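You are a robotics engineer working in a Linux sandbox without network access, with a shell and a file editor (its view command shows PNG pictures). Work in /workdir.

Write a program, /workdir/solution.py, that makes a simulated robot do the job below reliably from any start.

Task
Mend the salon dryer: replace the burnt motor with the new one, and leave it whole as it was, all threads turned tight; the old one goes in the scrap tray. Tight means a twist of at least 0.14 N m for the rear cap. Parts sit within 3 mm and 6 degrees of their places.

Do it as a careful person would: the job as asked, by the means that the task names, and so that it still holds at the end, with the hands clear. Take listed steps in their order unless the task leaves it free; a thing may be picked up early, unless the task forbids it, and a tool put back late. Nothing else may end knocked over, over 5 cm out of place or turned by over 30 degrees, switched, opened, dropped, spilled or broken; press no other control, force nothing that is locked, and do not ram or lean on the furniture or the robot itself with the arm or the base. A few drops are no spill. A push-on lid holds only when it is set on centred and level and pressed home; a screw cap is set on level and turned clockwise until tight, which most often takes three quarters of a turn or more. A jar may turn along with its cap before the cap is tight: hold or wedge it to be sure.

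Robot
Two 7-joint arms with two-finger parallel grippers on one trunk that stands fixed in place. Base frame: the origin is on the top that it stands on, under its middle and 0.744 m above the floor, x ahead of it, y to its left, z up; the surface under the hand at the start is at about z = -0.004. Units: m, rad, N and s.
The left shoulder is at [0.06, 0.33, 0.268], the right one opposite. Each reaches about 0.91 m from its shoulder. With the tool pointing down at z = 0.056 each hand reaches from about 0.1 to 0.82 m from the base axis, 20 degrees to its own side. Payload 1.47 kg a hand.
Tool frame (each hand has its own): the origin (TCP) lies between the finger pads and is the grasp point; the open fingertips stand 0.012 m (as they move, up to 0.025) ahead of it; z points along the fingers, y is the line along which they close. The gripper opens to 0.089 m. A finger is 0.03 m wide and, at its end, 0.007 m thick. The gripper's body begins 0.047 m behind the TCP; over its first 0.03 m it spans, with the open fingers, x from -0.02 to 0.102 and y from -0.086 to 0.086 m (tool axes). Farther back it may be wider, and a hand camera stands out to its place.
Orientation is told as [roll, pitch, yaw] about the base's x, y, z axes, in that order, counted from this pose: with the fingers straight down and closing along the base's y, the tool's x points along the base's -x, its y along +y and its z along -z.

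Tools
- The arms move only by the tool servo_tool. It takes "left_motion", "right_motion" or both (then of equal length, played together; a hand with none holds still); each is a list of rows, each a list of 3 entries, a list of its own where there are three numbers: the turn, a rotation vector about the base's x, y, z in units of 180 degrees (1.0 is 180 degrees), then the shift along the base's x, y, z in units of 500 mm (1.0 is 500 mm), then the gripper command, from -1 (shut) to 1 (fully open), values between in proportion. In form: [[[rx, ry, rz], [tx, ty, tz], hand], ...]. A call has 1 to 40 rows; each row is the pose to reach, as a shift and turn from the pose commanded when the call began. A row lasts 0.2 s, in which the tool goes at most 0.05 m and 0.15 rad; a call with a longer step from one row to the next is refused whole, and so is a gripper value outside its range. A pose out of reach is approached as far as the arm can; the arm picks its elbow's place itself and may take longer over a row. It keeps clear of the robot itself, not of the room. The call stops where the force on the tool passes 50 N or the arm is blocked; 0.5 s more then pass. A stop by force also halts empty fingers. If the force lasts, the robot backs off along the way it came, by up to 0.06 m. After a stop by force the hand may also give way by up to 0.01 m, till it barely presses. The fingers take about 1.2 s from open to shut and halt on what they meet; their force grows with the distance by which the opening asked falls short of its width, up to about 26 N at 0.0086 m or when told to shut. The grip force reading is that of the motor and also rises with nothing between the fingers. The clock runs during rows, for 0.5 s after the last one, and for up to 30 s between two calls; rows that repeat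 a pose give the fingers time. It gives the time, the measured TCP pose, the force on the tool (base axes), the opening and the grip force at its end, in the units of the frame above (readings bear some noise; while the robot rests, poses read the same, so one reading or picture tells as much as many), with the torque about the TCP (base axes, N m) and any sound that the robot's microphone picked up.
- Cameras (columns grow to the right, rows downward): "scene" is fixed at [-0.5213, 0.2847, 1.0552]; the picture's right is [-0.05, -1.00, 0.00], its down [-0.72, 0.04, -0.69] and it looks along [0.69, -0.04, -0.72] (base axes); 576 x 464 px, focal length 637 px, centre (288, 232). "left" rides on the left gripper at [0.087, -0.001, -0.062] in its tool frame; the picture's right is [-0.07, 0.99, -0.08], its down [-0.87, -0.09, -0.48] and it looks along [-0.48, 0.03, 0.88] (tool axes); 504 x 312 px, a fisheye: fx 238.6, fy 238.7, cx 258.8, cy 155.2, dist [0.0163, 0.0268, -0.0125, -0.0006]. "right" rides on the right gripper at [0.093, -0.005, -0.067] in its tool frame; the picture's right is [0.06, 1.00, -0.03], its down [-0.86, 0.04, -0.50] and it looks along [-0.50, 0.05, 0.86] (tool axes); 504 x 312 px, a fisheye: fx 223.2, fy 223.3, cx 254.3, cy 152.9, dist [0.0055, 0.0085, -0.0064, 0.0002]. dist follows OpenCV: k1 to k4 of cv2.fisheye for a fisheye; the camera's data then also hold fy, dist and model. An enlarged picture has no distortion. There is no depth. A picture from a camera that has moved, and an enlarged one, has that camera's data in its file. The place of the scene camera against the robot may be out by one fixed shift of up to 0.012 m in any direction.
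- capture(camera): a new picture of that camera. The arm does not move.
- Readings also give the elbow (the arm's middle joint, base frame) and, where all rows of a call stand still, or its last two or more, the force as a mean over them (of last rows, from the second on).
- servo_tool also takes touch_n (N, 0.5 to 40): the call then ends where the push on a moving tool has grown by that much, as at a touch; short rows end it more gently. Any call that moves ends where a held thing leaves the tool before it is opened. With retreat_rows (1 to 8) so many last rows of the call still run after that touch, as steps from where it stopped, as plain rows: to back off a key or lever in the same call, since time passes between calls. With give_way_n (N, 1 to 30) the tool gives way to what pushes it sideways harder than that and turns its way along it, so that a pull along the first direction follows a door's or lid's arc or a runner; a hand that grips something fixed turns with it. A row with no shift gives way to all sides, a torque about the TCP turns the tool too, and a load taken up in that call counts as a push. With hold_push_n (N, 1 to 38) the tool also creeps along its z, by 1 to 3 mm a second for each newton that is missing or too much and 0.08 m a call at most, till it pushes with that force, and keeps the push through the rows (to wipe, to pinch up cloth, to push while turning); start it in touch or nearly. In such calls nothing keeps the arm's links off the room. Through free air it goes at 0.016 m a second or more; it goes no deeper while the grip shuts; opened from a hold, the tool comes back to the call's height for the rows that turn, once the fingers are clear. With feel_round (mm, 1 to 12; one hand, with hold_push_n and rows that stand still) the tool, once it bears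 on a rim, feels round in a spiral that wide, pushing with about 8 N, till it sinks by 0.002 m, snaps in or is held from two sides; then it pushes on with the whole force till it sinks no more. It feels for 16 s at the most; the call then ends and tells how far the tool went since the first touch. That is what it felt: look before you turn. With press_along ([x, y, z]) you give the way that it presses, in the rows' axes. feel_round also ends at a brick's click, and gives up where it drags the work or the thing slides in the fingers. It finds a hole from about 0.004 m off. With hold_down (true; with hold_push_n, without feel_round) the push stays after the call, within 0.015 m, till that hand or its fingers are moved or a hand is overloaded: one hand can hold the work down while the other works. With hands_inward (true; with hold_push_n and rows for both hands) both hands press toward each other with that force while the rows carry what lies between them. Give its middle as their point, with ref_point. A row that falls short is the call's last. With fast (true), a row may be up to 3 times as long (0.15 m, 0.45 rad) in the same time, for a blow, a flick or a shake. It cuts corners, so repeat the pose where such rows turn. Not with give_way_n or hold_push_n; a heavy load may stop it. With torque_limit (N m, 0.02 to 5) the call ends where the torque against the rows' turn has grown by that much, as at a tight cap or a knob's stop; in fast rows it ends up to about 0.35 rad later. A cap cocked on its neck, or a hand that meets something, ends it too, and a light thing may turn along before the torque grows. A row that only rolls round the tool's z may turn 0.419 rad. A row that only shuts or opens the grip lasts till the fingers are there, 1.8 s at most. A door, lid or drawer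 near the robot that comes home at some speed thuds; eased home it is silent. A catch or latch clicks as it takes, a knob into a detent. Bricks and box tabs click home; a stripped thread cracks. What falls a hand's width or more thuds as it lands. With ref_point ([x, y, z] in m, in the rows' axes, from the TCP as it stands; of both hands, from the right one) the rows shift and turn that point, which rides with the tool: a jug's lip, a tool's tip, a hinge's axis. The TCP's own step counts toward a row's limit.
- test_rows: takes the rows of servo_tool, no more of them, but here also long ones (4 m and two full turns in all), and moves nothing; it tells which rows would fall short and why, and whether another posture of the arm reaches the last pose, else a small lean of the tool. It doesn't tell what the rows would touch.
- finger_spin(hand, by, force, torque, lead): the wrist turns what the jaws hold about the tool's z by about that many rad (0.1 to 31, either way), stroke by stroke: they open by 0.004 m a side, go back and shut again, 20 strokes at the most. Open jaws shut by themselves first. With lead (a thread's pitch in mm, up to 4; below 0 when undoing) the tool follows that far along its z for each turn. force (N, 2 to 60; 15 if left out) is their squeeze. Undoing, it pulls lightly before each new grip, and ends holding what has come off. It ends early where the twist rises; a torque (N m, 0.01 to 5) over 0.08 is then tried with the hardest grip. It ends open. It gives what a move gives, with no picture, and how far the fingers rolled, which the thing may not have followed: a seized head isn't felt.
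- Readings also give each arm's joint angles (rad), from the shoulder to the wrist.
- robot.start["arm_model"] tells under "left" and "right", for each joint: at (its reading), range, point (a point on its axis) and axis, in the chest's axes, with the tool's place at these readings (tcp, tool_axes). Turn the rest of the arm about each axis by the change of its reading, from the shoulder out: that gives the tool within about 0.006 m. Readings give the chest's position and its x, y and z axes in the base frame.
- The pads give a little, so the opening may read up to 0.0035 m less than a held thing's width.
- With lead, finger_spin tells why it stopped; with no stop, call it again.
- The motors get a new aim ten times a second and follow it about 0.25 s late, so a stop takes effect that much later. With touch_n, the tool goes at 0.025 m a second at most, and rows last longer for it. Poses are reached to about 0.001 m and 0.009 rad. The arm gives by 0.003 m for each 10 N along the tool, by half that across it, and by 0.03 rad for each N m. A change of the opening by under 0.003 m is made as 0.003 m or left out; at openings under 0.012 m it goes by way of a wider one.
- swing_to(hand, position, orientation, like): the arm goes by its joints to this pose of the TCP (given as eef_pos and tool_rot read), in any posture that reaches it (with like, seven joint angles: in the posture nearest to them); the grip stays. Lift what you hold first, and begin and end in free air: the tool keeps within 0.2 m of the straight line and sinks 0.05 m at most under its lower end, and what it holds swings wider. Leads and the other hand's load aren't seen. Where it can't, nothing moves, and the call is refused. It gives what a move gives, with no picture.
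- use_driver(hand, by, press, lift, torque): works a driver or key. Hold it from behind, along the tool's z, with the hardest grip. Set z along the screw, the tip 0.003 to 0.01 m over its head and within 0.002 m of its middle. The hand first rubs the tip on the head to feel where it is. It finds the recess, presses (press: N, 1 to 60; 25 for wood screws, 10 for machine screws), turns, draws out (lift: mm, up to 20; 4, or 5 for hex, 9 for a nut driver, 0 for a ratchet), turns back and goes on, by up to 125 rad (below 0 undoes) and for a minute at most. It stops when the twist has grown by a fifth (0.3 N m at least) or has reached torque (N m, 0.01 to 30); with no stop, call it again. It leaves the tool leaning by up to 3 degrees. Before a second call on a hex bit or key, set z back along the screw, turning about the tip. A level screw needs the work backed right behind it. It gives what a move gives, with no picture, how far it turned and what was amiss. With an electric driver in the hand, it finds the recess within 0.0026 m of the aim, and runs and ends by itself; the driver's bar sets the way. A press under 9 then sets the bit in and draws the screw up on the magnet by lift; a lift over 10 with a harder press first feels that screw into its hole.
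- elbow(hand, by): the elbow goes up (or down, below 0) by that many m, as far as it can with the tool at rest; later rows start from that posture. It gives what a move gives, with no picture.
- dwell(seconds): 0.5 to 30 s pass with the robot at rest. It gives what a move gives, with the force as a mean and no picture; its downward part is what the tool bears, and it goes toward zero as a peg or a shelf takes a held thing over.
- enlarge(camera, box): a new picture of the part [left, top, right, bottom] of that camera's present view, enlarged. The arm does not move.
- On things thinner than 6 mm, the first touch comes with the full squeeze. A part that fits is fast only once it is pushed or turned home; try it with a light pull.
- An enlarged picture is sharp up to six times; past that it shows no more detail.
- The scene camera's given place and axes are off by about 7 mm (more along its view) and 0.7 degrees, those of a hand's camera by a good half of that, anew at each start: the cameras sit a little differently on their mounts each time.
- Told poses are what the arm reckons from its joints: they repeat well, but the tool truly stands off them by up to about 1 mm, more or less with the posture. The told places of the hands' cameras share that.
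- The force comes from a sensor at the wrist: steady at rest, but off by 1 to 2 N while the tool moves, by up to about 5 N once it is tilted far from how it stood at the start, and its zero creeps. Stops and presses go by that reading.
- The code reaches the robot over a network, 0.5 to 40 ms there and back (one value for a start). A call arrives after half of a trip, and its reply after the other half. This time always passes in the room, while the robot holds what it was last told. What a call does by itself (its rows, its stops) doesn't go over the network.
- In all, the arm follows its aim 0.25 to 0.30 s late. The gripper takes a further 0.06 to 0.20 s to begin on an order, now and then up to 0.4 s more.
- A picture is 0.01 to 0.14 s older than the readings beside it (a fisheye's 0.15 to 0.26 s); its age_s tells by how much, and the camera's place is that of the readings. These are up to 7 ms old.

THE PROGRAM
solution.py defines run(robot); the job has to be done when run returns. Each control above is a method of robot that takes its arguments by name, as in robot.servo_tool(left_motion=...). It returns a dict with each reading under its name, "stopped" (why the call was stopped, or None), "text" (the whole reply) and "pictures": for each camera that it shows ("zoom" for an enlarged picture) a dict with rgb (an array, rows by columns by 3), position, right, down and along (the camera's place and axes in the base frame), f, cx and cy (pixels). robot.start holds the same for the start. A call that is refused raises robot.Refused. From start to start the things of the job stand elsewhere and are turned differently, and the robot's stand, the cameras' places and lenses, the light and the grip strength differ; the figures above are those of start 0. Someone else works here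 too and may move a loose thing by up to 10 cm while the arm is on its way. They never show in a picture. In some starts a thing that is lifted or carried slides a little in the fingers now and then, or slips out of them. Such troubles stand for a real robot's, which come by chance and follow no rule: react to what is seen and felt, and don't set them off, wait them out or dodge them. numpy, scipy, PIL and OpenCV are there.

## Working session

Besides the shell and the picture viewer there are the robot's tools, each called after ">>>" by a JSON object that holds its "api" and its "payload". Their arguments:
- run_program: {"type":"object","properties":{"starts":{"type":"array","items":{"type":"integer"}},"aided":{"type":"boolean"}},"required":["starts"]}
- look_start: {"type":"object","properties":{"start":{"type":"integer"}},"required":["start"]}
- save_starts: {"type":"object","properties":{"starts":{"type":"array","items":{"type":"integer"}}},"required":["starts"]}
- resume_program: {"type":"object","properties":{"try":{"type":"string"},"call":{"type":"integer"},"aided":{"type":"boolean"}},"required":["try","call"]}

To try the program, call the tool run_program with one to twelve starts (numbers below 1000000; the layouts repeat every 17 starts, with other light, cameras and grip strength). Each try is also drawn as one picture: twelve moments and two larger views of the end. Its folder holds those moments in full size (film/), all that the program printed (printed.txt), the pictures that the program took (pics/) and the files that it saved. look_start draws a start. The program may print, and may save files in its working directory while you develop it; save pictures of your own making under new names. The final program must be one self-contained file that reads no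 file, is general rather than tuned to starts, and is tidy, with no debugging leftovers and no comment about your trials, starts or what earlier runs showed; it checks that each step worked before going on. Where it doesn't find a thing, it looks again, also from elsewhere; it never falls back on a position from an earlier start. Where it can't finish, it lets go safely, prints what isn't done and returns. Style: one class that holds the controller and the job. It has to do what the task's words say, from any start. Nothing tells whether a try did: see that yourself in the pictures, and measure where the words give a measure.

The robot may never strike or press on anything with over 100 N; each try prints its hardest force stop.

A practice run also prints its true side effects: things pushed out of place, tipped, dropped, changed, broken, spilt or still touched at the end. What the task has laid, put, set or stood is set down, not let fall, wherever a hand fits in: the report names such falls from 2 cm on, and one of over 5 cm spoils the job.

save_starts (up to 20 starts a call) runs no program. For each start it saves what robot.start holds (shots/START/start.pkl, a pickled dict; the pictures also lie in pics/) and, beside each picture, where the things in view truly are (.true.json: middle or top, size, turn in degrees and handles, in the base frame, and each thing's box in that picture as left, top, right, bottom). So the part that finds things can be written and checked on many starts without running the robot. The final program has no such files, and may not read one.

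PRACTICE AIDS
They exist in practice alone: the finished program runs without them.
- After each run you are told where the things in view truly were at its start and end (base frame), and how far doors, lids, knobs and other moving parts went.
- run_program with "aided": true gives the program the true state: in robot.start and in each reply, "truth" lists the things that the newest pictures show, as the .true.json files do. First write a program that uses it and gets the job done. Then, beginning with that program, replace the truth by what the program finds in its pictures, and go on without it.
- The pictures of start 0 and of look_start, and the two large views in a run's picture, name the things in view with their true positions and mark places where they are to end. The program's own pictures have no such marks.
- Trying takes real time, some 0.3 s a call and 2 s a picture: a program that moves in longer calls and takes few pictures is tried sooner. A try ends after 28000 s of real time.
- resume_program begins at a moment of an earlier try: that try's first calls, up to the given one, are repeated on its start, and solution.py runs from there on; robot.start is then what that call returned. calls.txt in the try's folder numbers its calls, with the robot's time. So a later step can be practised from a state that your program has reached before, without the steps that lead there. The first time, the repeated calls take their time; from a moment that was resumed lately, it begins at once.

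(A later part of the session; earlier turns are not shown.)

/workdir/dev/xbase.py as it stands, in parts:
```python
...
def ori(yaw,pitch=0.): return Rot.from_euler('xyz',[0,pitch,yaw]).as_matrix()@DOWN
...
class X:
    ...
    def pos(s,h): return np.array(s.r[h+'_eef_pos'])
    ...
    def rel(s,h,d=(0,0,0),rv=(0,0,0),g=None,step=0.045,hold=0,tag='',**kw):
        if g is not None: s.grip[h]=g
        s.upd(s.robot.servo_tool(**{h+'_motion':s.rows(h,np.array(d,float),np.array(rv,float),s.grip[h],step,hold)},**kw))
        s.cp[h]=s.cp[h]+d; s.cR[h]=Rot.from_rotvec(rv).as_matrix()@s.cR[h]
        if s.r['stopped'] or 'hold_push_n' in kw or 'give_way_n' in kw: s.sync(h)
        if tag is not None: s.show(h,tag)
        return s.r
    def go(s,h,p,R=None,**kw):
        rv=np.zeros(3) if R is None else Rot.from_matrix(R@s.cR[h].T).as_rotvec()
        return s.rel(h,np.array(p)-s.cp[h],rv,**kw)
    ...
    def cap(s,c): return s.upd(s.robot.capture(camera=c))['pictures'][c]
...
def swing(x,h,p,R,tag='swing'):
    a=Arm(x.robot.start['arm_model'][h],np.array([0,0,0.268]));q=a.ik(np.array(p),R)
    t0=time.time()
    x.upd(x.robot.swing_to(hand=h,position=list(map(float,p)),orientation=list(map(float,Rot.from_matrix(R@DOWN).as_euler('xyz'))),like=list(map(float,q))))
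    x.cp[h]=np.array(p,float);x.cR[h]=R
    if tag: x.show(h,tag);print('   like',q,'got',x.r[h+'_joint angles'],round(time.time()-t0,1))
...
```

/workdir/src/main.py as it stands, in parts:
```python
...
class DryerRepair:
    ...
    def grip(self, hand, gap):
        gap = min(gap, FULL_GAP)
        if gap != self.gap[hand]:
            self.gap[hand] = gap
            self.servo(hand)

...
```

```bash
cd /workdir && cat runs/021*/log.txt runs/022*/log.txt
```

```text
rock z136.3 F[-0.9, 0.4, 0.5] T[0.09, -0.1, 0.0] f0.12 1 m0 d0
rock z136.3 F[-3.1, -1.1, -1.0] T[0.04, 0.55, -0.01] f0.12 1 m0 d1
rock z137.4 F[0.6, 2.4, -4.2] T[-0.02, -0.52, -0.11] f0.12 1 m0 d1
rock z138.3 F[-2.4, -0.9, -3.1] T[0.04, 0.54, -0.03] f0.12 1 m0 d1
rock z139.4 F[1.3, 0.0, -5.5] T[-0.06, -0.52, -0.01] f0.12 1 m0 d1
rock z140.0 F[-2.4, -0.8, -3.6] T[0.06, 0.5, -0.05] f0.12 0 m0 d0
rock z141.2 F[0.5, -2.6, -4.5] T[0.02, -0.42, -0.13] f0.12 1 m0 d1
rock z142.1 F[-2.1, -1.2, -3.0] T[0.07, 0.43, -0.03] f0.12 0 m0 d0
rock z143.4 F[-1.2, 0.0, -2.6] T[-0.01, -0.42, -0.24] f0.12 1 m0 d1
rock z144.1 F[-2.8, -1.3, -2.1] T[0.0, 0.37, -0.02] f0.12 0 m0 d0
rock z145.4 F[-0.5, -0.5, -1.6] T[0.01, -0.39, -0.23] f0.12 1 m0 d1
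rock z145.3 F[-1.1, -3.6, -2.3] T[0.0, 0.22, 0.04] f0.12 0 m0 d0
out z177.1 F[-0.5, -0.5, -0.8] T[0.08, -0.06, -0.02] f0.152 2 m0.131 d0
w z176.8 F[-0.4, -0.6, -1.0] T[0.09, -0.04, -0.01] f0.151 2 m0.13 d0
w z176.8 F[-0.4, -0.6, -0.9] T[0.09, -0.04, -0.01] f0.151 2 m0.13 d0
w z176.8 F[-0.4, -0.4, -0.8] T[0.07, -0.05, -0.02] f0.151 2 m0.13 d0
rock z136.9 F[1.4, 1.3, 0.0] T[-0.03, -0.04, 0.0] f0.121 3 m0 d0
rock z137.3 F[0.2, -0.5, -1.5] T[0.02, 0.0, 0.01] f0.121 3 m0 d0
rock z138.3 F[0.7, 0.7, -0.7] T[0.05, -0.09, -0.01] f0.122 3 m0 d0
rock z138.7 F[-0.6, 0.9, -1.2] T[0.02, 0.01, 0.0] f0.122 3 m0 d0
rock z140.2 F[0.6, 0.0, -1.1] T[-0.02, -0.07, 0.0] f0.124 3 m0 d0
rock z141.1 F[-0.3, 0.3, -1.1] T[0.0, -0.03, -0.01] f0.125 3 m0 d0
rock z142.3 F[0.4, -0.6, -0.4] T[-0.01, 0.01, -0.01] f0.126 3 m0 d0
rock z142.8 F[-0.8, 0.0, -0.1] T[-0.01, -0.02, 0.0] f0.126 3 m0 d0
rock z143.6 F[-0.2, 0.4, 0.1] T[-0.02, -0.05, -0.03] f0.127 3 m0 d0
rock z144.4 F[0.1, -0.1, -2.1] T[0.0, 0.0, -0.01] f0.128 3 m0 d0
rock z145.5 F[-0.2, 0.7, -0.1] T[0.04, -0.05, 0.0] f0.129 3 m0 d0
rock z146.6 F[-0.5, -0.4, -1.3] T[-0.03, 0.01, -0.01] f0.13 0 m0 d0
out z177.0 F[-0.1, 0.0, -0.3] T[-0.01, -0.02, -0.01] f0.161 0 m0.106 d0
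w z176.8 F[-0.1, 0.0, -0.2] T[0.0, -0.01, -0.01] f0.161 0 m0.106 d0
w z176.8 F[0.0, -0.1, -0.3] T[0.01, -0.01, -0.01] f0.161 0 m0.106 d0
w z176.8 F[0.1, 0.1, -0.2] T[-0.01, 0.01, -0.01] f0.161 0 m0.106 d0
```

```bash
cd /workdir && grep -hiE "click|sound|heard|thud" runs/019*/log.txt | cut -c1-250 | head; cat > dev/x4.py <<'E'
def run(robot):
    x=X(robot);h='left';x.grip[h]=-1;x.grip['right']=-1;x.cap(h);x.cap('scene')
    o=[];z0=x.pos(h)[2];c=x.pos(h)
    def ex(): return [l[:60] for l in x.r['text'].split('\n') if not l.startswith(('left_','right_','chest','time','stopped')) and 'joints allow' not in l]
    def tr(): x.cap(h);return f" f{x.T['lint filter']['foot_top_z']} m{x.T.get('burnt motor',{}).get('foot_top_z')}"
    def pull(n=8):
        s=''
        for i in range(n): x.rel(h,(0,0,0.0008),hold=3,tag=None);s+=f" {(x.pos(h)[2]-z0)*1000:.1f}:{x.r['left_ft_force'][2]}{ex() or ''}"
        o.append('pull'+s+tr())
    def push(f):
        x.rel(h,(0,0,-0.02),touch_n=f,step=0.001,tag=None);o.append(f"push {f} {(x.pos(h)[2]-z0)*1000:.1f} {ex()}"+tr())
    pull()
    for f in (4,8,15,25,38): push(f);pull()
    for i in range(12): x.rel(h,(0,0,0.0012),x.cR[h][:,0]*0.12*(-1)**i*(0.5 if i in (0,11) else 1),hold=1,tag=None,ref_point=[0,0,-0.018])
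    x.rel(h,(0,0,0.07),tag=None);o.append('out'+tr());R=x.cR[h]
    swing(x,h,[0.4,0.45,0.22],ori(3.3),tag=None);x.rel(h,(0,0,-0.22),touch_n=4,tag=None);x.rel(h,g=0.4,tag=None);x.rel(h,(0,0,0.2),tag=None)
    swing(x,h,[*c[:2],0.22],R,tag=None);x.cap(h);z0=x.T['burnt motor']['foot_top_z'][1]+0.009;x.go(h,[*c[:2],z0],touch_n=5,tag=None);x.rel(h,g=-1,tag=None)
    pull()
    for f in (4,15,25,38): push(f);pull()
    open('log.txt','w').write('\n'.join(o)+'\n')
E
cat dev/xbase.py dev/x4.py > solution.py
```

```text
(no output)
```

>>> {"api": "resume_program", "payload": {"try": "019_start2", "call": 87, "aided": true}}

```text
start 2: the program ran to its end; ended at 375 s after 141 calls; force stops 0; side effects: hd body is still touched; hd burnt is still touched; picture: runs/023_start2/film.png
truly, at the start (base frame, m): new motor middle [0.233, 0.208, 0.02], turned -109.0 degrees; lint filter middle [0.322, 0.18, 0.12], turned -94.0 degrees; rear cap middle [0.322, 0.18, 0.118], turned -94.0 degrees; scrap top [0.24, 0.345, 0.001], turned -43.0 degrees; salon dryer middle [0.317, 0.099, 0.055], turned -94.0 degrees; leaflet middle [0.56, 0.102, 0.133], turned -102.0 degrees; scrap tray middle [0.24, 0.345, 0.011], turned -43.0 degrees
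truly, at the end (base frame, m): new motor middle [0.233, 0.208, 0.02], turned -109.0 degrees; lint filter middle [0.401, 0.451, 0.008], turned -167.0 degrees; rear cap middle [0.376, 0.309, 0.016], turned -88.0 degrees; burnt motor middle [0.324, 0.181, 0.102], turned -93.0 degrees; scrap top [0.24, 0.345, 0.001], turned -43.0 degrees; salon dryer middle [0.318, 0.099, 0.055], turned -94.0 degrees; scrap tray middle [0.24, 0.345, 0.011], turned -43.0 degrees; leaflet middle [0.56, 0.102, 0.133], turned -102.0 degrees
```

>>> {"api": "resume_program", "payload": {"try": "018_start3", "call": 86, "aided": true}}

```text
start 3: the program ran to its end; ended at 366 s after 141 calls; force stops 0; side effects: hd body is still touched; hd burnt is still touched; picture: runs/024_start3/film.png
truly, at the start (base frame, m): new motor middle [0.226, 0.195, 0.014], turned 29.0 degrees; lint filter middle [0.356, 0.145, 0.109], turned -128.0 degrees; rear cap middle [0.356, 0.145, 0.108], turned -10.0 degrees; scrap top [0.274, 0.311, -0.003], turned -120.0 degrees; leaflet middle [0.514, -0.002, 0.131], turned -139.0 degrees; salon dryer middle [0.309, 0.085, 0.048], turned -128.0 degrees; scrap tray middle [0.274, 0.311, 0.005], turned -120.0 degrees
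truly, at the end (base frame, m): new motor middle [0.226, 0.195, 0.014], turned 29.0 degrees; lint filter middle [0.4, 0.451, 0.003], turned -175.0 degrees; rear cap middle [0.431, 0.252, 0.01], turned -11.0 degrees; burnt motor middle [0.358, 0.145, 0.092], turned -129.0 degrees; scrap top [0.274, 0.311, -0.003], turned -120.0 degrees; salon dryer middle [0.309, 0.085, 0.048], turned -129.0 degrees; leaflet middle [0.514, -0.002, 0.131], turned -139.0 degrees; scrap tray middle [0.274, 0.311, 0.005], turned -120.0 degrees
```

```bash
cd /workdir && cat runs/023*/log.txt runs/024*/log.txt
```

```text
pull 0.1:-2.9 0.1:-3.4 0.1:-6.5 4.9:0.9 4.2:0.6 4.3:-2.0 4.8:-1.9 5.5:-1.9 f[0.115, 0.136] m[0.082, 0.129]
push 4 0.6 [] f[0.11, 0.131] m[0.079, 0.125]
pull 2.0:-1.9 2.4:-2.0 2.8:-2.0 4.3:-2.2 4.7:-2.2 5.4:-2.2 6.8:-1.5 7.2:-2.5 f[0.116, 0.138] m[0.085, 0.132]
push 8 0.3 [] f[0.109, 0.131] m[0.079, 0.125]
pull 0.5:-2.5 1.0:-2.3 1.7:-2.4 2.5:-2.2 3.9:-2.3 3.9:-2.2 4.6:-2.4 6.4:-2.3 f[0.115, 0.137] m[0.085, 0.131]
push 15 0.2 [] f[0.109, 0.131] m[0.079, 0.125]
pull 0.4:-2.1 1.0:-1.9 1.8:-2.1 2.5:-2.0 3.0:-2.0 4.7:-2.1 5.1:-2.3 5.4:-2.1 f[0.114, 0.136] m[0.085, 0.13]
push 25 -3.3 [] f[0.109, 0.131] m[0.079, 0.125]
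pull -3.3:-3.2 -3.2:-3.1 -3.2:-6.6 -2.8:-8.2 1.2:0.8 1.2:-0.2 1.5:-2.2 2.3:-2.4 f[0.115, 0.136] m[0.082, 0.128]
push 38 -3.2 [] f[0.109, 0.131] m[0.079, 0.125]
pull -3.3:30.3 -3.3:28.2 -3.3:25.6 -3.3:25.5 -3.3:23.3 -3.3:20.8 -3.2:18.8 -3.2:16.0 f[0.109, 0.131] m[0.079, 0.125]
out f[0.184, 0.207] m[0.092, 0.139]
pull 0.5:-0.2 1.0:-0.1 3.1:-2.3 3.1:-1.5 3.5:-1.9 5.3:-1.9 5.7:-2.1 6.9:-1.4 f[-0.003, 0.019] m[0.099, 0.145]
push 4 -12.6 [] f[-0.003, 0.019] m[0.079, 0.126]
pull -12.6:0.0 -12.6:0.2 -12.1:-2.1 -11.2:-2.0 -10.5:-2.0 -10.0:-2.2 -9.0:-1.9 -7.7:-2.0 f[-0.003, 0.019] m[0.084, 0.131]
push 15 -13.0 [] f[-0.003, 0.019] m[0.079, 0.125]
pull -12.8:-2.2 -12.5:-1.7 -10.9:-1.9 -10.5:-2.0 -10.0:-2.1 -9.4:-2.1 -8.4:-2.1 -7.7:-2.2 f[-0.003, 0.019] m[0.085, 0.131]
push 25 -13.2 [] f[-0.003, 0.019] m[0.079, 0.125]
pull -13.0:-2.2 -12.4:-2.0 -11.8:-2.3 -11.0:-2.1 -10.1:-2.5 -9.2:-2.4 -8.8:-2.3 -7.1:-2.1 f[-0.003, 0.019] m[0.086, 0.131]
push 38 -14.4 [] f[-0.003, 0.019] m[0.079, 0.125]
pull -14.4:28.5 -14.4:25.7 -14.4:23.6 -14.4:23.5 -14.4:21.1 -14.4:18.9 -14.4:16.2 -14.4:14.0 f[-0.003, 0.019] m[0.079, 0.125]
pull 0.0:-0.3 0.0:-3.4 0.0:-6.5 0.1:-9.5 3.8:-2.7 3.8:-0.1 4.0:-3.0 5.6:-3.3 f[0.104, 0.125] m[0.071, 0.115]
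push 4 0.1 [] f[0.099, 0.119] m[0.071, 0.115]
pull 0.2:-3.4 0.2:-3.7 0.3:-6.7 3.2:-2.0 3.4:-2.8 3.9:-2.9 5.2:-2.7 5.5:-2.8 f[0.104, 0.125] m[0.071, 0.115]
push 8 0.0 [] f[0.099, 0.119] m[0.071, 0.115]
pull 0.2:-2.8 0.5:-2.8 2.0:-2.8 2.3:-2.9 4.0:-2.7 4.3:-2.6 4.5:-2.8 6.2:-2.8 f[0.105, 0.125] m[0.071, 0.115]
push 15 0.3 [] f[0.099, 0.119] m[0.071, 0.115]
pull 0.4:-3.0 0.4:-3.1 1.5:-3.0 2.4:-3.1 3.4:-2.5 3.8:-2.8 5.3:-2.4 5.3:-2.3 f[0.104, 0.124] m[0.071, 0.115]
push 25 -1.7 [] f[0.099, 0.119] m[0.071, 0.115]
pull -1.6:-2.8 -1.2:-2.8 0.0:-3.0 0.3:-3.1 1.6:-3.4 1.9:-3.3 3.4:-3.4 3.4:-3.3 f[0.104, 0.124] m[0.071, 0.115]
push 38 -2.1 [] f[0.099, 0.119] m[0.071, 0.115]
pull -2.1:27.7 -2.1:25.8 -2.1:23.6 -2.1:23.6 -2.1:21.3 -2.1:18.9 -2.1:16.6 -2.1:14.4 f[0.099, 0.119] m[0.071, 0.115]
out f[0.175, 0.196] m[0.071, 0.116]
pull 0.4:-1.9 1.4:-1.0 2.3:-4.4 2.9:-4.7 3.7:-4.5 4.7:-5.1 5.5:-4.8 6.2:-4.9 f[-0.007, 0.013] m[0.078, 0.122]
push 4 5.1 [] f[-0.007, 0.013] m[0.077, 0.121]
pull 5.2:-3.9 5.8:-5.1 6.7:-4.9 7.4:-5.1 8.5:-5.1 9.1:-5.3 9.8:-5.3 10.7:-5.4 f[-0.007, 0.013] m[0.082, 0.126]
push 15 -1.2 [] f[-0.007, 0.013] m[0.071, 0.114]
pull -0.9:-4.1 -0.9:-4.3 -0.4:-5.2 0.3:-5.2 1.3:-5.0 2.0:-5.0 3.1:-5.0 3.7:-5.3 f[-0.007, 0.013] m[0.076, 0.119]
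push 25 -1.1 [] f[-0.007, 0.013] m[0.071, 0.114]
pull -1.1:-2.0 -1.3:-4.0 -0.6:-5.4 0.1:-5.2 0.8:-5.2 1.7:-5.2 2.6:-5.1 3.3:-5.2 f[-0.007, 0.013] m[0.076, 0.119]
push 38 -1.4 [] f[-0.007, 0.013] m[0.071, 0.114]
pull -1.5:26.0 -1.4:24.6 -1.5:21.4 -1.5:21.3 -1.5:20.1 -1.5:17.7 -1.5:15.3 -1.5:13.1 f[-0.007, 0.013] m[0.071, 0.114]
```

```bash
cd /workdir && cat mk.sh && wc -l src/main.py && sed -n 1,420p src/main.py
```

```text
cat src/main.py dev/debug.py "$@" > solution.py; python -c "import ast;ast.parse(open('solution.py').read())"
919 src/main.py
"""Mend the salon dryer: swap its burnt motor for the new one and close it again.

The left hand does the work and its camera finds everything; the right hand holds
the dryer down while parts are pulled out of it. Units: m, rad, N and s.
"""
from collections import namedtuple

import cv2
import numpy as np
from scipy import ndimage
from scipy.optimize import least_squares
from scipy.spatial.transform import Rotation

# A round part in nominal sizes. width: where it is gripped; seat: its top over the table when
# fitted; grip: the TCP over its top; ring: the radius of a sharp circle on its top;
# entered: no higher than this over its seat, it has passed the rim of the dryer's neck.
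Part = namedtuple("Part", "name width height seat grip ring entered")
CAP = Part("rear cap", 0.056, 0.036, 0.1367, -0.002, 0.0065, 0.0075)
FILTER = Part("lint filter", 0.046, 0.021, 0.130, 0.005, 0.019, 0.009)
OLD_MOTOR = Part("burnt motor", 0.0365, 0.044, 0.124, 0.009, 0.0166, 0.024)
NEW_MOTOR = OLD_MOTOR._replace(name="new motor")

HANDLE_TOP = 0.075        # over the table
HOLD_POINT = 0.075        # along the handle, from the dryer's axis
TRAY_FLOOR = 0.004
TRAY_RIM = 0.025
THREAD_PITCH = 0.003
TIGHT = 0.28              # N m, twice what the task asks

FULL_GAP = 0.089
FINGERTIP = 0.024         # ahead of the TCP when nearly shut
TRAVEL = 0.22             # TCP over the table: a held part clears the dryer
HOVER = 0.05              # TCP over a part for a close look
STROKE = 4.8              # roll of the wrist between two grips of the cap
SURVEY = (0.3, -0.35, -1.0)   # bearings from the left shoulder for looking over the table
TRIES = 5

UP = np.array([0.0, 0.0, 1.0])
FINGERS_DOWN = np.diag([-1.0, 1.0, -1.0])

Setback = InterruptedError    # a step went wrong, but may be tried again
Stuck = RuntimeError          # the job cannot go on


# ------------------------------------------------------------------ geometry

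def turn(vector):
    return Rotation.from_rotvec(vector).as_matrix()


def turn_between(start, end):
    return Rotation.from_matrix(end @ start.T).as_rotvec()


def heading(angle):
    return np.stack([np.cos(angle), np.sin(angle), np.zeros_like(angle)], axis=-1)


def bearing(vector):
    return float(np.arctan2(vector[1], vector[0]))


def span(vector):
    """Length as seen from above."""
    return np.hypot(vector[..., 0], vector[..., 1])


def at_height(point, z):
    return np.array([point[0], point[1], z])


def level_grid(centre, half, step):
    ticks = np.arange(-round(half / step), round(half / step) + 1) * step
    x, y = np.meshgrid(ticks, ticks, indexing="ij")
    return centre + np.stack([x, y, np.zeros_like(x)], axis=-1)


def grid_step(grid):
    return grid[1, 0, 0] - grid[0, 0, 0]


def tool_axes(yaw, lean=0.0):
    """Fingers down; a lean above zero tips the wrist toward the camera's side."""
    return turn(yaw * UP) @ turn([0.0, -lean, 0.0]) @ FINGERS_DOWN


def hand_outline(gap):
    """Points on the underside of a hand and its camera, in the tool frame."""
    fingers = [(x, side * (gap / 2 + out), z) for x in (-0.015, 0.015) for side in (-1, 1)
               for out, z in ((0.007, 0.022), (0.018, -0.015), (0.042, -0.047))]
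    camera = [(x, y, z) for x, z in ((0.07, -0.05), (0.102, -0.047), (0.112, -0.08)) for y in (-0.02, 0.02)]
    body = [0.05 * way - back * UP for way in heading(np.arange(8) * np.pi / 4) for back in (0.1, 0.17, 0.24)]
    return np.array(fingers + camera + body)


def arm_pose(model, joints):
    """TCP, tool axes, joint points and joint axes, in the chest's frame."""
    spin, shift, points, axes = np.eye(3), np.zeros(3), [], []
    turns = turn(np.array(model["axis"]) * (joints - model["at"])[:, None])
    for point, axis, step in zip(np.array(model["point"]), model["axis"], turns):
        points.append(spin @ point + shift)
        axes.append(spin @ axis)
        shift = shift + spin @ (point - step @ point)
        spin = spin @ step
    return spin @ model["tcp"] + shift, spin @ np.transpose(model["tool_axes"]), np.array(points), np.array(axes)


def arm_posture(model, position, axes):
    """Joint angles with the elbow up for a pose in the chest's frame, or None."""
    joints = np.array([bearing(position - model["point"][0]) * model["axis"][0][2], -0.2, 0, 2.2, 0, 1.1, 0])
    _, reached, _, hinges = arm_pose(model, joints)
    joints[6] = turn_between(reached, axes) @ hinges[6]
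    for _ in range(40):
        tcp, reached, points, hinges = arm_pose(model, joints)
        error = np.r_[position - tcp, 0.3 * turn_between(reached, axes), -0.3 * joints[2]]
        if np.abs(error).max() < 1e-5:
            joints[6] = (joints[6] + np.pi) % (2 * np.pi) - np.pi
            low, high = np.transpose(model["range"])
            return joints if np.all((joints > low + 0.08) & (joints < high - 0.08)) else None
        slope = np.vstack([np.cross(hinges, tcp - points).T, 0.3 * hinges.T, 0.3 * np.eye(7)[2]])
        change = np.linalg.solve(slope.T @ slope + 1e-5 * np.eye(7), slope.T @ error)
        joints += change * min(1.0, 0.4 / np.abs(change).max())
    return None


# -------------------------------------------------------------------- vision

def moved_camera(picture, spin, shift):
    """The picture with its camera turned about the origin and then shifted."""
    axes = {name: spin @ picture[name] for name in ("right", "down", "along")}
    return {**picture, **axes, "position": spin @ picture["position"] + shift}


def project(picture, points):
    rays = points - picture["position"]
    x, y, z = (rays @ picture[name] for name in ("right", "down", "along"))
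    if picture.get("model") == "fisheye":
        off_axis = np.hypot(x, y) + 1e-12
        angle = np.minimum(np.arctan2(off_axis, z), 1.5)
        gain = angle * np.polyval([*picture["dist"][::-1], 1.0], angle ** 2) / off_axis
    else:
        gain = 1.0 / np.maximum(z, 1e-4)
    return np.stack([picture["cx"] + picture["f"] * gain * x,
                     picture["cy"] + picture.get("fy", picture["f"]) * gain * y], axis=-1)


def colours_at(picture, points, blur):
    """Colours at a 2-D array of points, blurred over so many metres; black out of view."""
    distance = np.linalg.norm(points.mean(axis=(0, 1)) - picture["position"])
    image = cv2.GaussianBlur(picture["rgb"].astype(np.float32), (0, 0), blur * picture["f"] / distance)
    return cv2.remap(image, project(picture, points).astype(np.float32), None, cv2.INTER_LINEAR)


def window_mean(image, window, weights=1.0):
    return cv2.filter2D(image.astype(np.float32), -1, (weights * window / window.sum()).astype(np.float32))


def peaks(scores, grid, least, apart, count):
    """The grid's best points, best first."""
    scores, found = scores.copy(), []
    while len(found) < count and scores.max() > least:
        found.append(grid[np.unravel_index(scores.argmax(), scores.shape)])
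        scores[span(grid - found[-1]) < apart] = least
    return found


def bare_table(picture, grid, sample):
    """Where the grid shows the plain colour that prevails among its sample cells."""
    colours = colours_at(picture, grid, 0.003)
    logs = np.log(colours + 8)
    light = logs.mean(axis=-1)
    tint = logs[..., [0, 2]] - logs[..., [1]]
    sample = sample & (colours.max(axis=-1) > 40)
    if not sample.any():
        return sample
    return ((span(tint - np.median(tint[sample], axis=0)) < 0.13)
            & (np.abs(light - np.median(light[sample])) < 0.6)
            & (ndimage.morphological_gradient(light, 3) < 0.15))


def reddish(picture, grid):
    red, green, blue = np.moveaxis(colours_at(picture, grid, 0.001), -1, 0)
    return (red > 1.6 * green + 10) & (red > blue)


def shade(part, colours):
    """The channel that rises outward across the part's ring."""
    if part is FILTER:
        return (colours[..., 2] - colours[..., 0]) / (colours[..., 2] + colours[..., 0] + 30)
    light = np.log(colours.mean(axis=-1) + 10)
    return -light if part is CAP else light


def likeness(image, pattern, window, floor):
    """Normalised correlation within a window; contrast under floor counts for little."""
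    pattern = (pattern - pattern[window].mean()) / pattern[window].std()
    match = window_mean(image, window, pattern.real)
    if np.iscomplexobj(pattern):
        match = np.hypot(match, window_mean(image, window, pattern.imag))
    spread = np.maximum(window_mean(image ** 2, window) - window_mean(image, window) ** 2, 0)
    return match / np.sqrt(spread + floor ** 2)


def top_scores(picture, part, grid):
    """How much each point of a level grid looks like the middle of the part's top."""
    step = grid_step(grid)
    image = shade(part, colours_at(picture, grid, max(step / 2, 0.0007 if part is FILTER else 0)))
    offsets = level_grid(0.0, 0.022, step)
    r, angle = span(offsets), np.arctan2(offsets[..., 1], offsets[..., 0])
    if part in (CAP, FILTER):
        return likeness(image, 1.0 * (r > part.ring), r < 0.022, 0.1)
    blades = likeness(image, np.exp(11j * (angle - 25 * r)), (r > 0.009) & (r < 0.0155), 0.05)
    hub_and_rim = likeness(image, 1.0 * ((r < 0.0075) | (r > part.ring - 0.0004)), r < 0.018, 0.05)
    return 1.5 * np.sqrt(ndimage.maximum_filter(blades, round(0.004 / step)) * np.maximum(hub_and_rim, 0))


def ring_edge(picture, part, centre, axes, play):
    """Points where the part's ring shows, in the plane through centre with these axes."""
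    radii = part.ring + np.arange(-play, play, 0.0001)
    spokes = heading(np.linspace(0, 2 * np.pi, 180, endpoint=False)) @ axes.T
    image = shade(part, colours_at(picture, centre + spokes[:, None] * radii[:, None], 0.0001))
    rise = ndimage.gaussian_filter(image, (1, 2), order=(0, 1), mode=("wrap", "nearest"))
    return centre + spokes * radii[rise.argmax(axis=1), None]


def fit_level_ring(picture, part, centre):
    """Middle and radius of the part's ring at the height of centre; None if it doesn't show."""
    for play in (0.004, 0.0025):
        edge = ring_edge(picture, part, centre, np.eye(3), play)
        fit = least_squares(lambda v: span(edge[:, :2] - v[:2]) - v[2],
                            [*centre[:2], np.median(span(edge - centre))], loss="cauchy", f_scale=play / 12)
        centre = at_height(fit.x, centre[2])
    if np.mean(np.abs(fit.fun) < 0.0004) < 0.6 or abs(fit.x[2] / part.ring - 1) > 0.15:
        return None
    return centre, fit.x[2]


def fit_held_ring(picture, part, centre, lean, radius):
    """Middle and lean of a ring of known radius between the fingers, and the share of it
    that shows. All is in the tool frame; the part can only tip about the tool's y."""
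    eye = picture["position"]

    def misfit(pose, rays):
        normal = turn([0, pose[3], 0])[:, 2]
        hits = eye + rays * ((pose[:3] - eye) @ normal / (rays @ normal))[:, None]
        return np.linalg.norm(hits - pose[:3], axis=1) - radius

    pose = np.r_[centre, lean]
    for play in (0.005, 0.004, 0.003, 0.002):
        edge = ring_edge(picture, part, pose[:3], turn([0, pose[3], 0]), play)
        fit = least_squares(misfit, pose, args=(edge - eye,), loss="cauchy", f_scale=play / 12,
                            x_scale=[1, 1, 1, 30], gtol=None)
        pose = fit.x
    return pose[:3], pose[3], np.mean(np.abs(fit.fun) < 0.0004)


def find_top(picture, part, guess, reach):
    """The middle of the part's top within reach of guess and at its height, or None."""
    grid = level_grid(guess, reach + 0.022, 0.0007)
    scores = top_scores(picture, part, grid) * (span(grid - guess) < reach)
    for peak in peaks(scores, grid, 0.42, 0.01, 4):
        ring = fit_level_ring(picture, part, peak)
        if ring is None:
            continue
        red, _, blue = colours_at(picture, level_grid(ring[0], 0.004, 0.001), 0.001).mean(axis=(0, 1))
        if part in (CAP, FILTER) or (red > 1.45 * blue) == (part is OLD_MOTOR):
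            return ring[0]
    return None


def find_handle(pictures, centre):
    """The bearing of the red strip that leaves the dryer's axis in all the pictures."""
    grid = level_grid(centre, 0.15, 0.002)
    red = np.mean([reddish(picture, grid) for picture in pictures], axis=0)

    def contrast(angle):
        along, across = (grid - centre) @ heading(angle), np.abs((grid - centre) @ heading(angle + np.pi / 2))
        strip = (along > 0.04) & (along < 0.135)
        return red[strip & (across < 0.015)].mean() - 0.5 * red[strip & (across > 0.02) & (across < 0.035)].mean()

    return max(np.radians(np.arange(-180, 180)), key=contrast)


def find_tray(picture, grid):
    """Middle and half width of the one red patch that is as broad as the tray, or None."""
    red = ndimage.binary_fill_holes(ndimage.binary_closing(reddish(picture, grid), iterations=2))
    depth = ndimage.distance_transform_edt(np.pad(red, 1))[1:-1, 1:-1] * grid_step(grid)
    if not 0.043 < depth.max() < 0.075:
        return None
    return np.median(grid[depth > depth.max() - 0.002], axis=0), depth.max()


class DryerRepair:
    """The controller of both arms, and the job."""

    def __init__(self, robot):
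        self.robot = robot
        self.state = robot.start
        self.chest = np.array(robot.start["chest position"])
        self.models = robot.start["arm_model"]
        self.aim = {hand: self.pose(hand) for hand in self.models}      # commanded poses
        self.gap = {hand: FULL_GAP for hand in self.models}             # commanded openings
        self.mount = np.zeros(6)        # turn and shift of the left camera off its told place
        self.lens = self.in_tool_frame(robot.start["pictures"]["left"])
        self.table = 0.0                # the robot stands on the table; measured by touch later
        self.scale = 1.0
        self.map = level_grid(self.shoulder("left") + 0.25 * heading(SURVEY[1]), 0.56, 0.004)
        self.free = self.bench = None   # cells of the map: bare table; table with what stands on it
        self.axis = self.handle = self.tray = None
        self.places = {}                # tops of the parts that stand outside the dryer
        self.held = None                # the part in the left hand ...
        self.held_top = self.held_lean = self.held_ring = None      # ... and how it sits there

    # ---------------------------------------------------------------- moving

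    def pose(self, hand):
        axes = Rotation.from_euler("xyz", self.state[f"{hand}_tool_rot"]).as_matrix() @ FINGERS_DOWN
        return np.array(self.state[f"{hand}_eef_pos"]), axes

    def shoulder(self, hand):
        return at_height(self.chest + self.models[hand]["point"][0], 0.0)

    def mid_yaw(self, hand, point):
        """The tool's yaw at this point with the wrist in the middle of its roll."""
        return bearing(point - self.shoulder(hand)) + np.pi

    def posture(self, hand, position, axes):
        return arm_posture(self.models[hand], position - self.chest, axes)

    def row(self, hand, shift, spin):
        return [(spin / np.pi).tolist(), (shift / 0.5).tolist(), float(2 * self.gap[hand] / FULL_GAP - 1)]

    def servo(self, hand, shift=0 * UP, spin=0 * UP, pace=0.04, spin_pace=0.14, rest=0, **options):
        """Shift and turn the tool. Tells whether a touch or torque that was asked for ended it."""
        count = int(np.ceil(max(np.linalg.norm(shift) / pace, np.linalg.norm(spin) / spin_pace, 1)))
        rows = [self.row(hand, shift * k / count, spin * k / count) for k in range(1, count + 1)]
        self.state = self.robot.servo_tool(**{f"{hand}_motion": rows + rows[-1:] * rest}, **options)
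        stopped = self.state["stopped"] or ""
        felt = "as much as was asked" in stopped or "torque grew" in stopped
        (start, start_axes), (position, axes) = self.aim[hand], self.pose(hand)

        def planned(share):
            return start + share * shift, turn(share * spin) @ start_axes

        def miss(pose):
            return np.linalg.norm(np.r_[pose[0] - position, 0.1 * turn_between(pose[1], axes)])

        aim = min(map(planned, np.linspace(0, 1, 400)), key=miss) if felt else planned(1.0)
        if "hold_push_n" in options:
            aim = at_height(aim[0], position[2]), aim[1]
        astray = bool(stopped) != felt or miss(aim) > 0.012
        self.aim[hand] = (position, axes) if astray or "measured one" in stopped else aim
        if astray:
            raise Setback(stopped or f"the {hand} hand fell short")
        return felt

    def move(self, hand, position, axes=None, **options):
        start, start_axes = self.aim[hand]
        spin = 0 * UP if axes is None else turn_between(start_axes, axes)
        return self.servo(hand, position - start, spin, **options)

    def move_clear(self, hand, position, axes=None):
        """Move slowly through what should be free air."""
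        if self.move(hand, position, axes, touch_n=7):
            raise Setback(f"the {hand} hand met something")

    def lower(self, hand, z, force):
        """Go down until the push has grown by force, to z at most. Tells whether it touched."""
        drop = z - self.aim[hand][0][2]
        return self.servo(hand, drop * UP, pace=max(0.002, abs(drop) / 38), touch_n=force)

    def rise(self, hand, height=TRAVEL):
        """Go straight up, and then away from the arm's own column if close to it."""
        position = self.aim[hand][0]
        if position[2] < self.table + height - 0.005:
            self.move(hand, at_height(position, self.table + height))

    def grip(self, hand, gap):
        gap = min(gap, FULL_GAP)
        if gap != self.gap[hand]:
            self.gap[hand] = gap
            self.servo(hand)

    def swing(self, hand, position, axes):
        joints = self.posture(hand, position, axes)
        if joints is None:
            raise Setback(f"a pose is out of the {hand} arm's reach")
        angles = Rotation.from_matrix(axes @ FINGERS_DOWN).as_euler("xyz")
        try:
            self.state = self.robot.swing_to(hand=hand, position=position.tolist(),
                                             orientation=angles.tolist(), like=joints.tolist())
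        except self.robot.Refused as refusal:
            raise Setback(str(refusal)) from refusal
        self.aim[hand] = self.pose(hand) if self.state["stopped"] else (position, axes)
        if self.state["stopped"]:
            raise Setback(self.state["stopped"])

    def in_reach(self, hand, poses):
        start, start_axes = self.aim[hand]
        rows = [self.row(hand, position - start, turn_between(start_axes, axes)) for position, axes in poses]
        return "fall short" not in self.robot.test_rows(**{f"{hand}_motion": rows})["text"]

    def go_over(self, point, yaw):
        """Bring the left hand over a point at travel height, or as near as its column lets it."""
        self.rise("left")
        out = point - self.shoulder("left")
        over = self.shoulder("left") + max(span(out), 0.19) * heading(bearing(out))
        self.swing("left", at_height(over, self.table + TRAVEL), tool_axes(yaw))

    def go_to_lookout(self, azimuth):
        self.rise("left", 0.33)
        self.swing("left", self.shoulder("left") + 0.32 * heading(azimuth) + 0.42 * UP,
                   tool_axes(azimuth + np.pi, -0.3))

    def park_right(self):
        self.rise("right", 0.45)
        self.swing("right", self.shoulder("right") + 0.22 * heading(0.9) + 0.55 * UP, tool_axes(0.2))

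    def obstacles(self, target):
        """Tops of what stands round a target: the dryer, the tray, loose parts, the arm's
```

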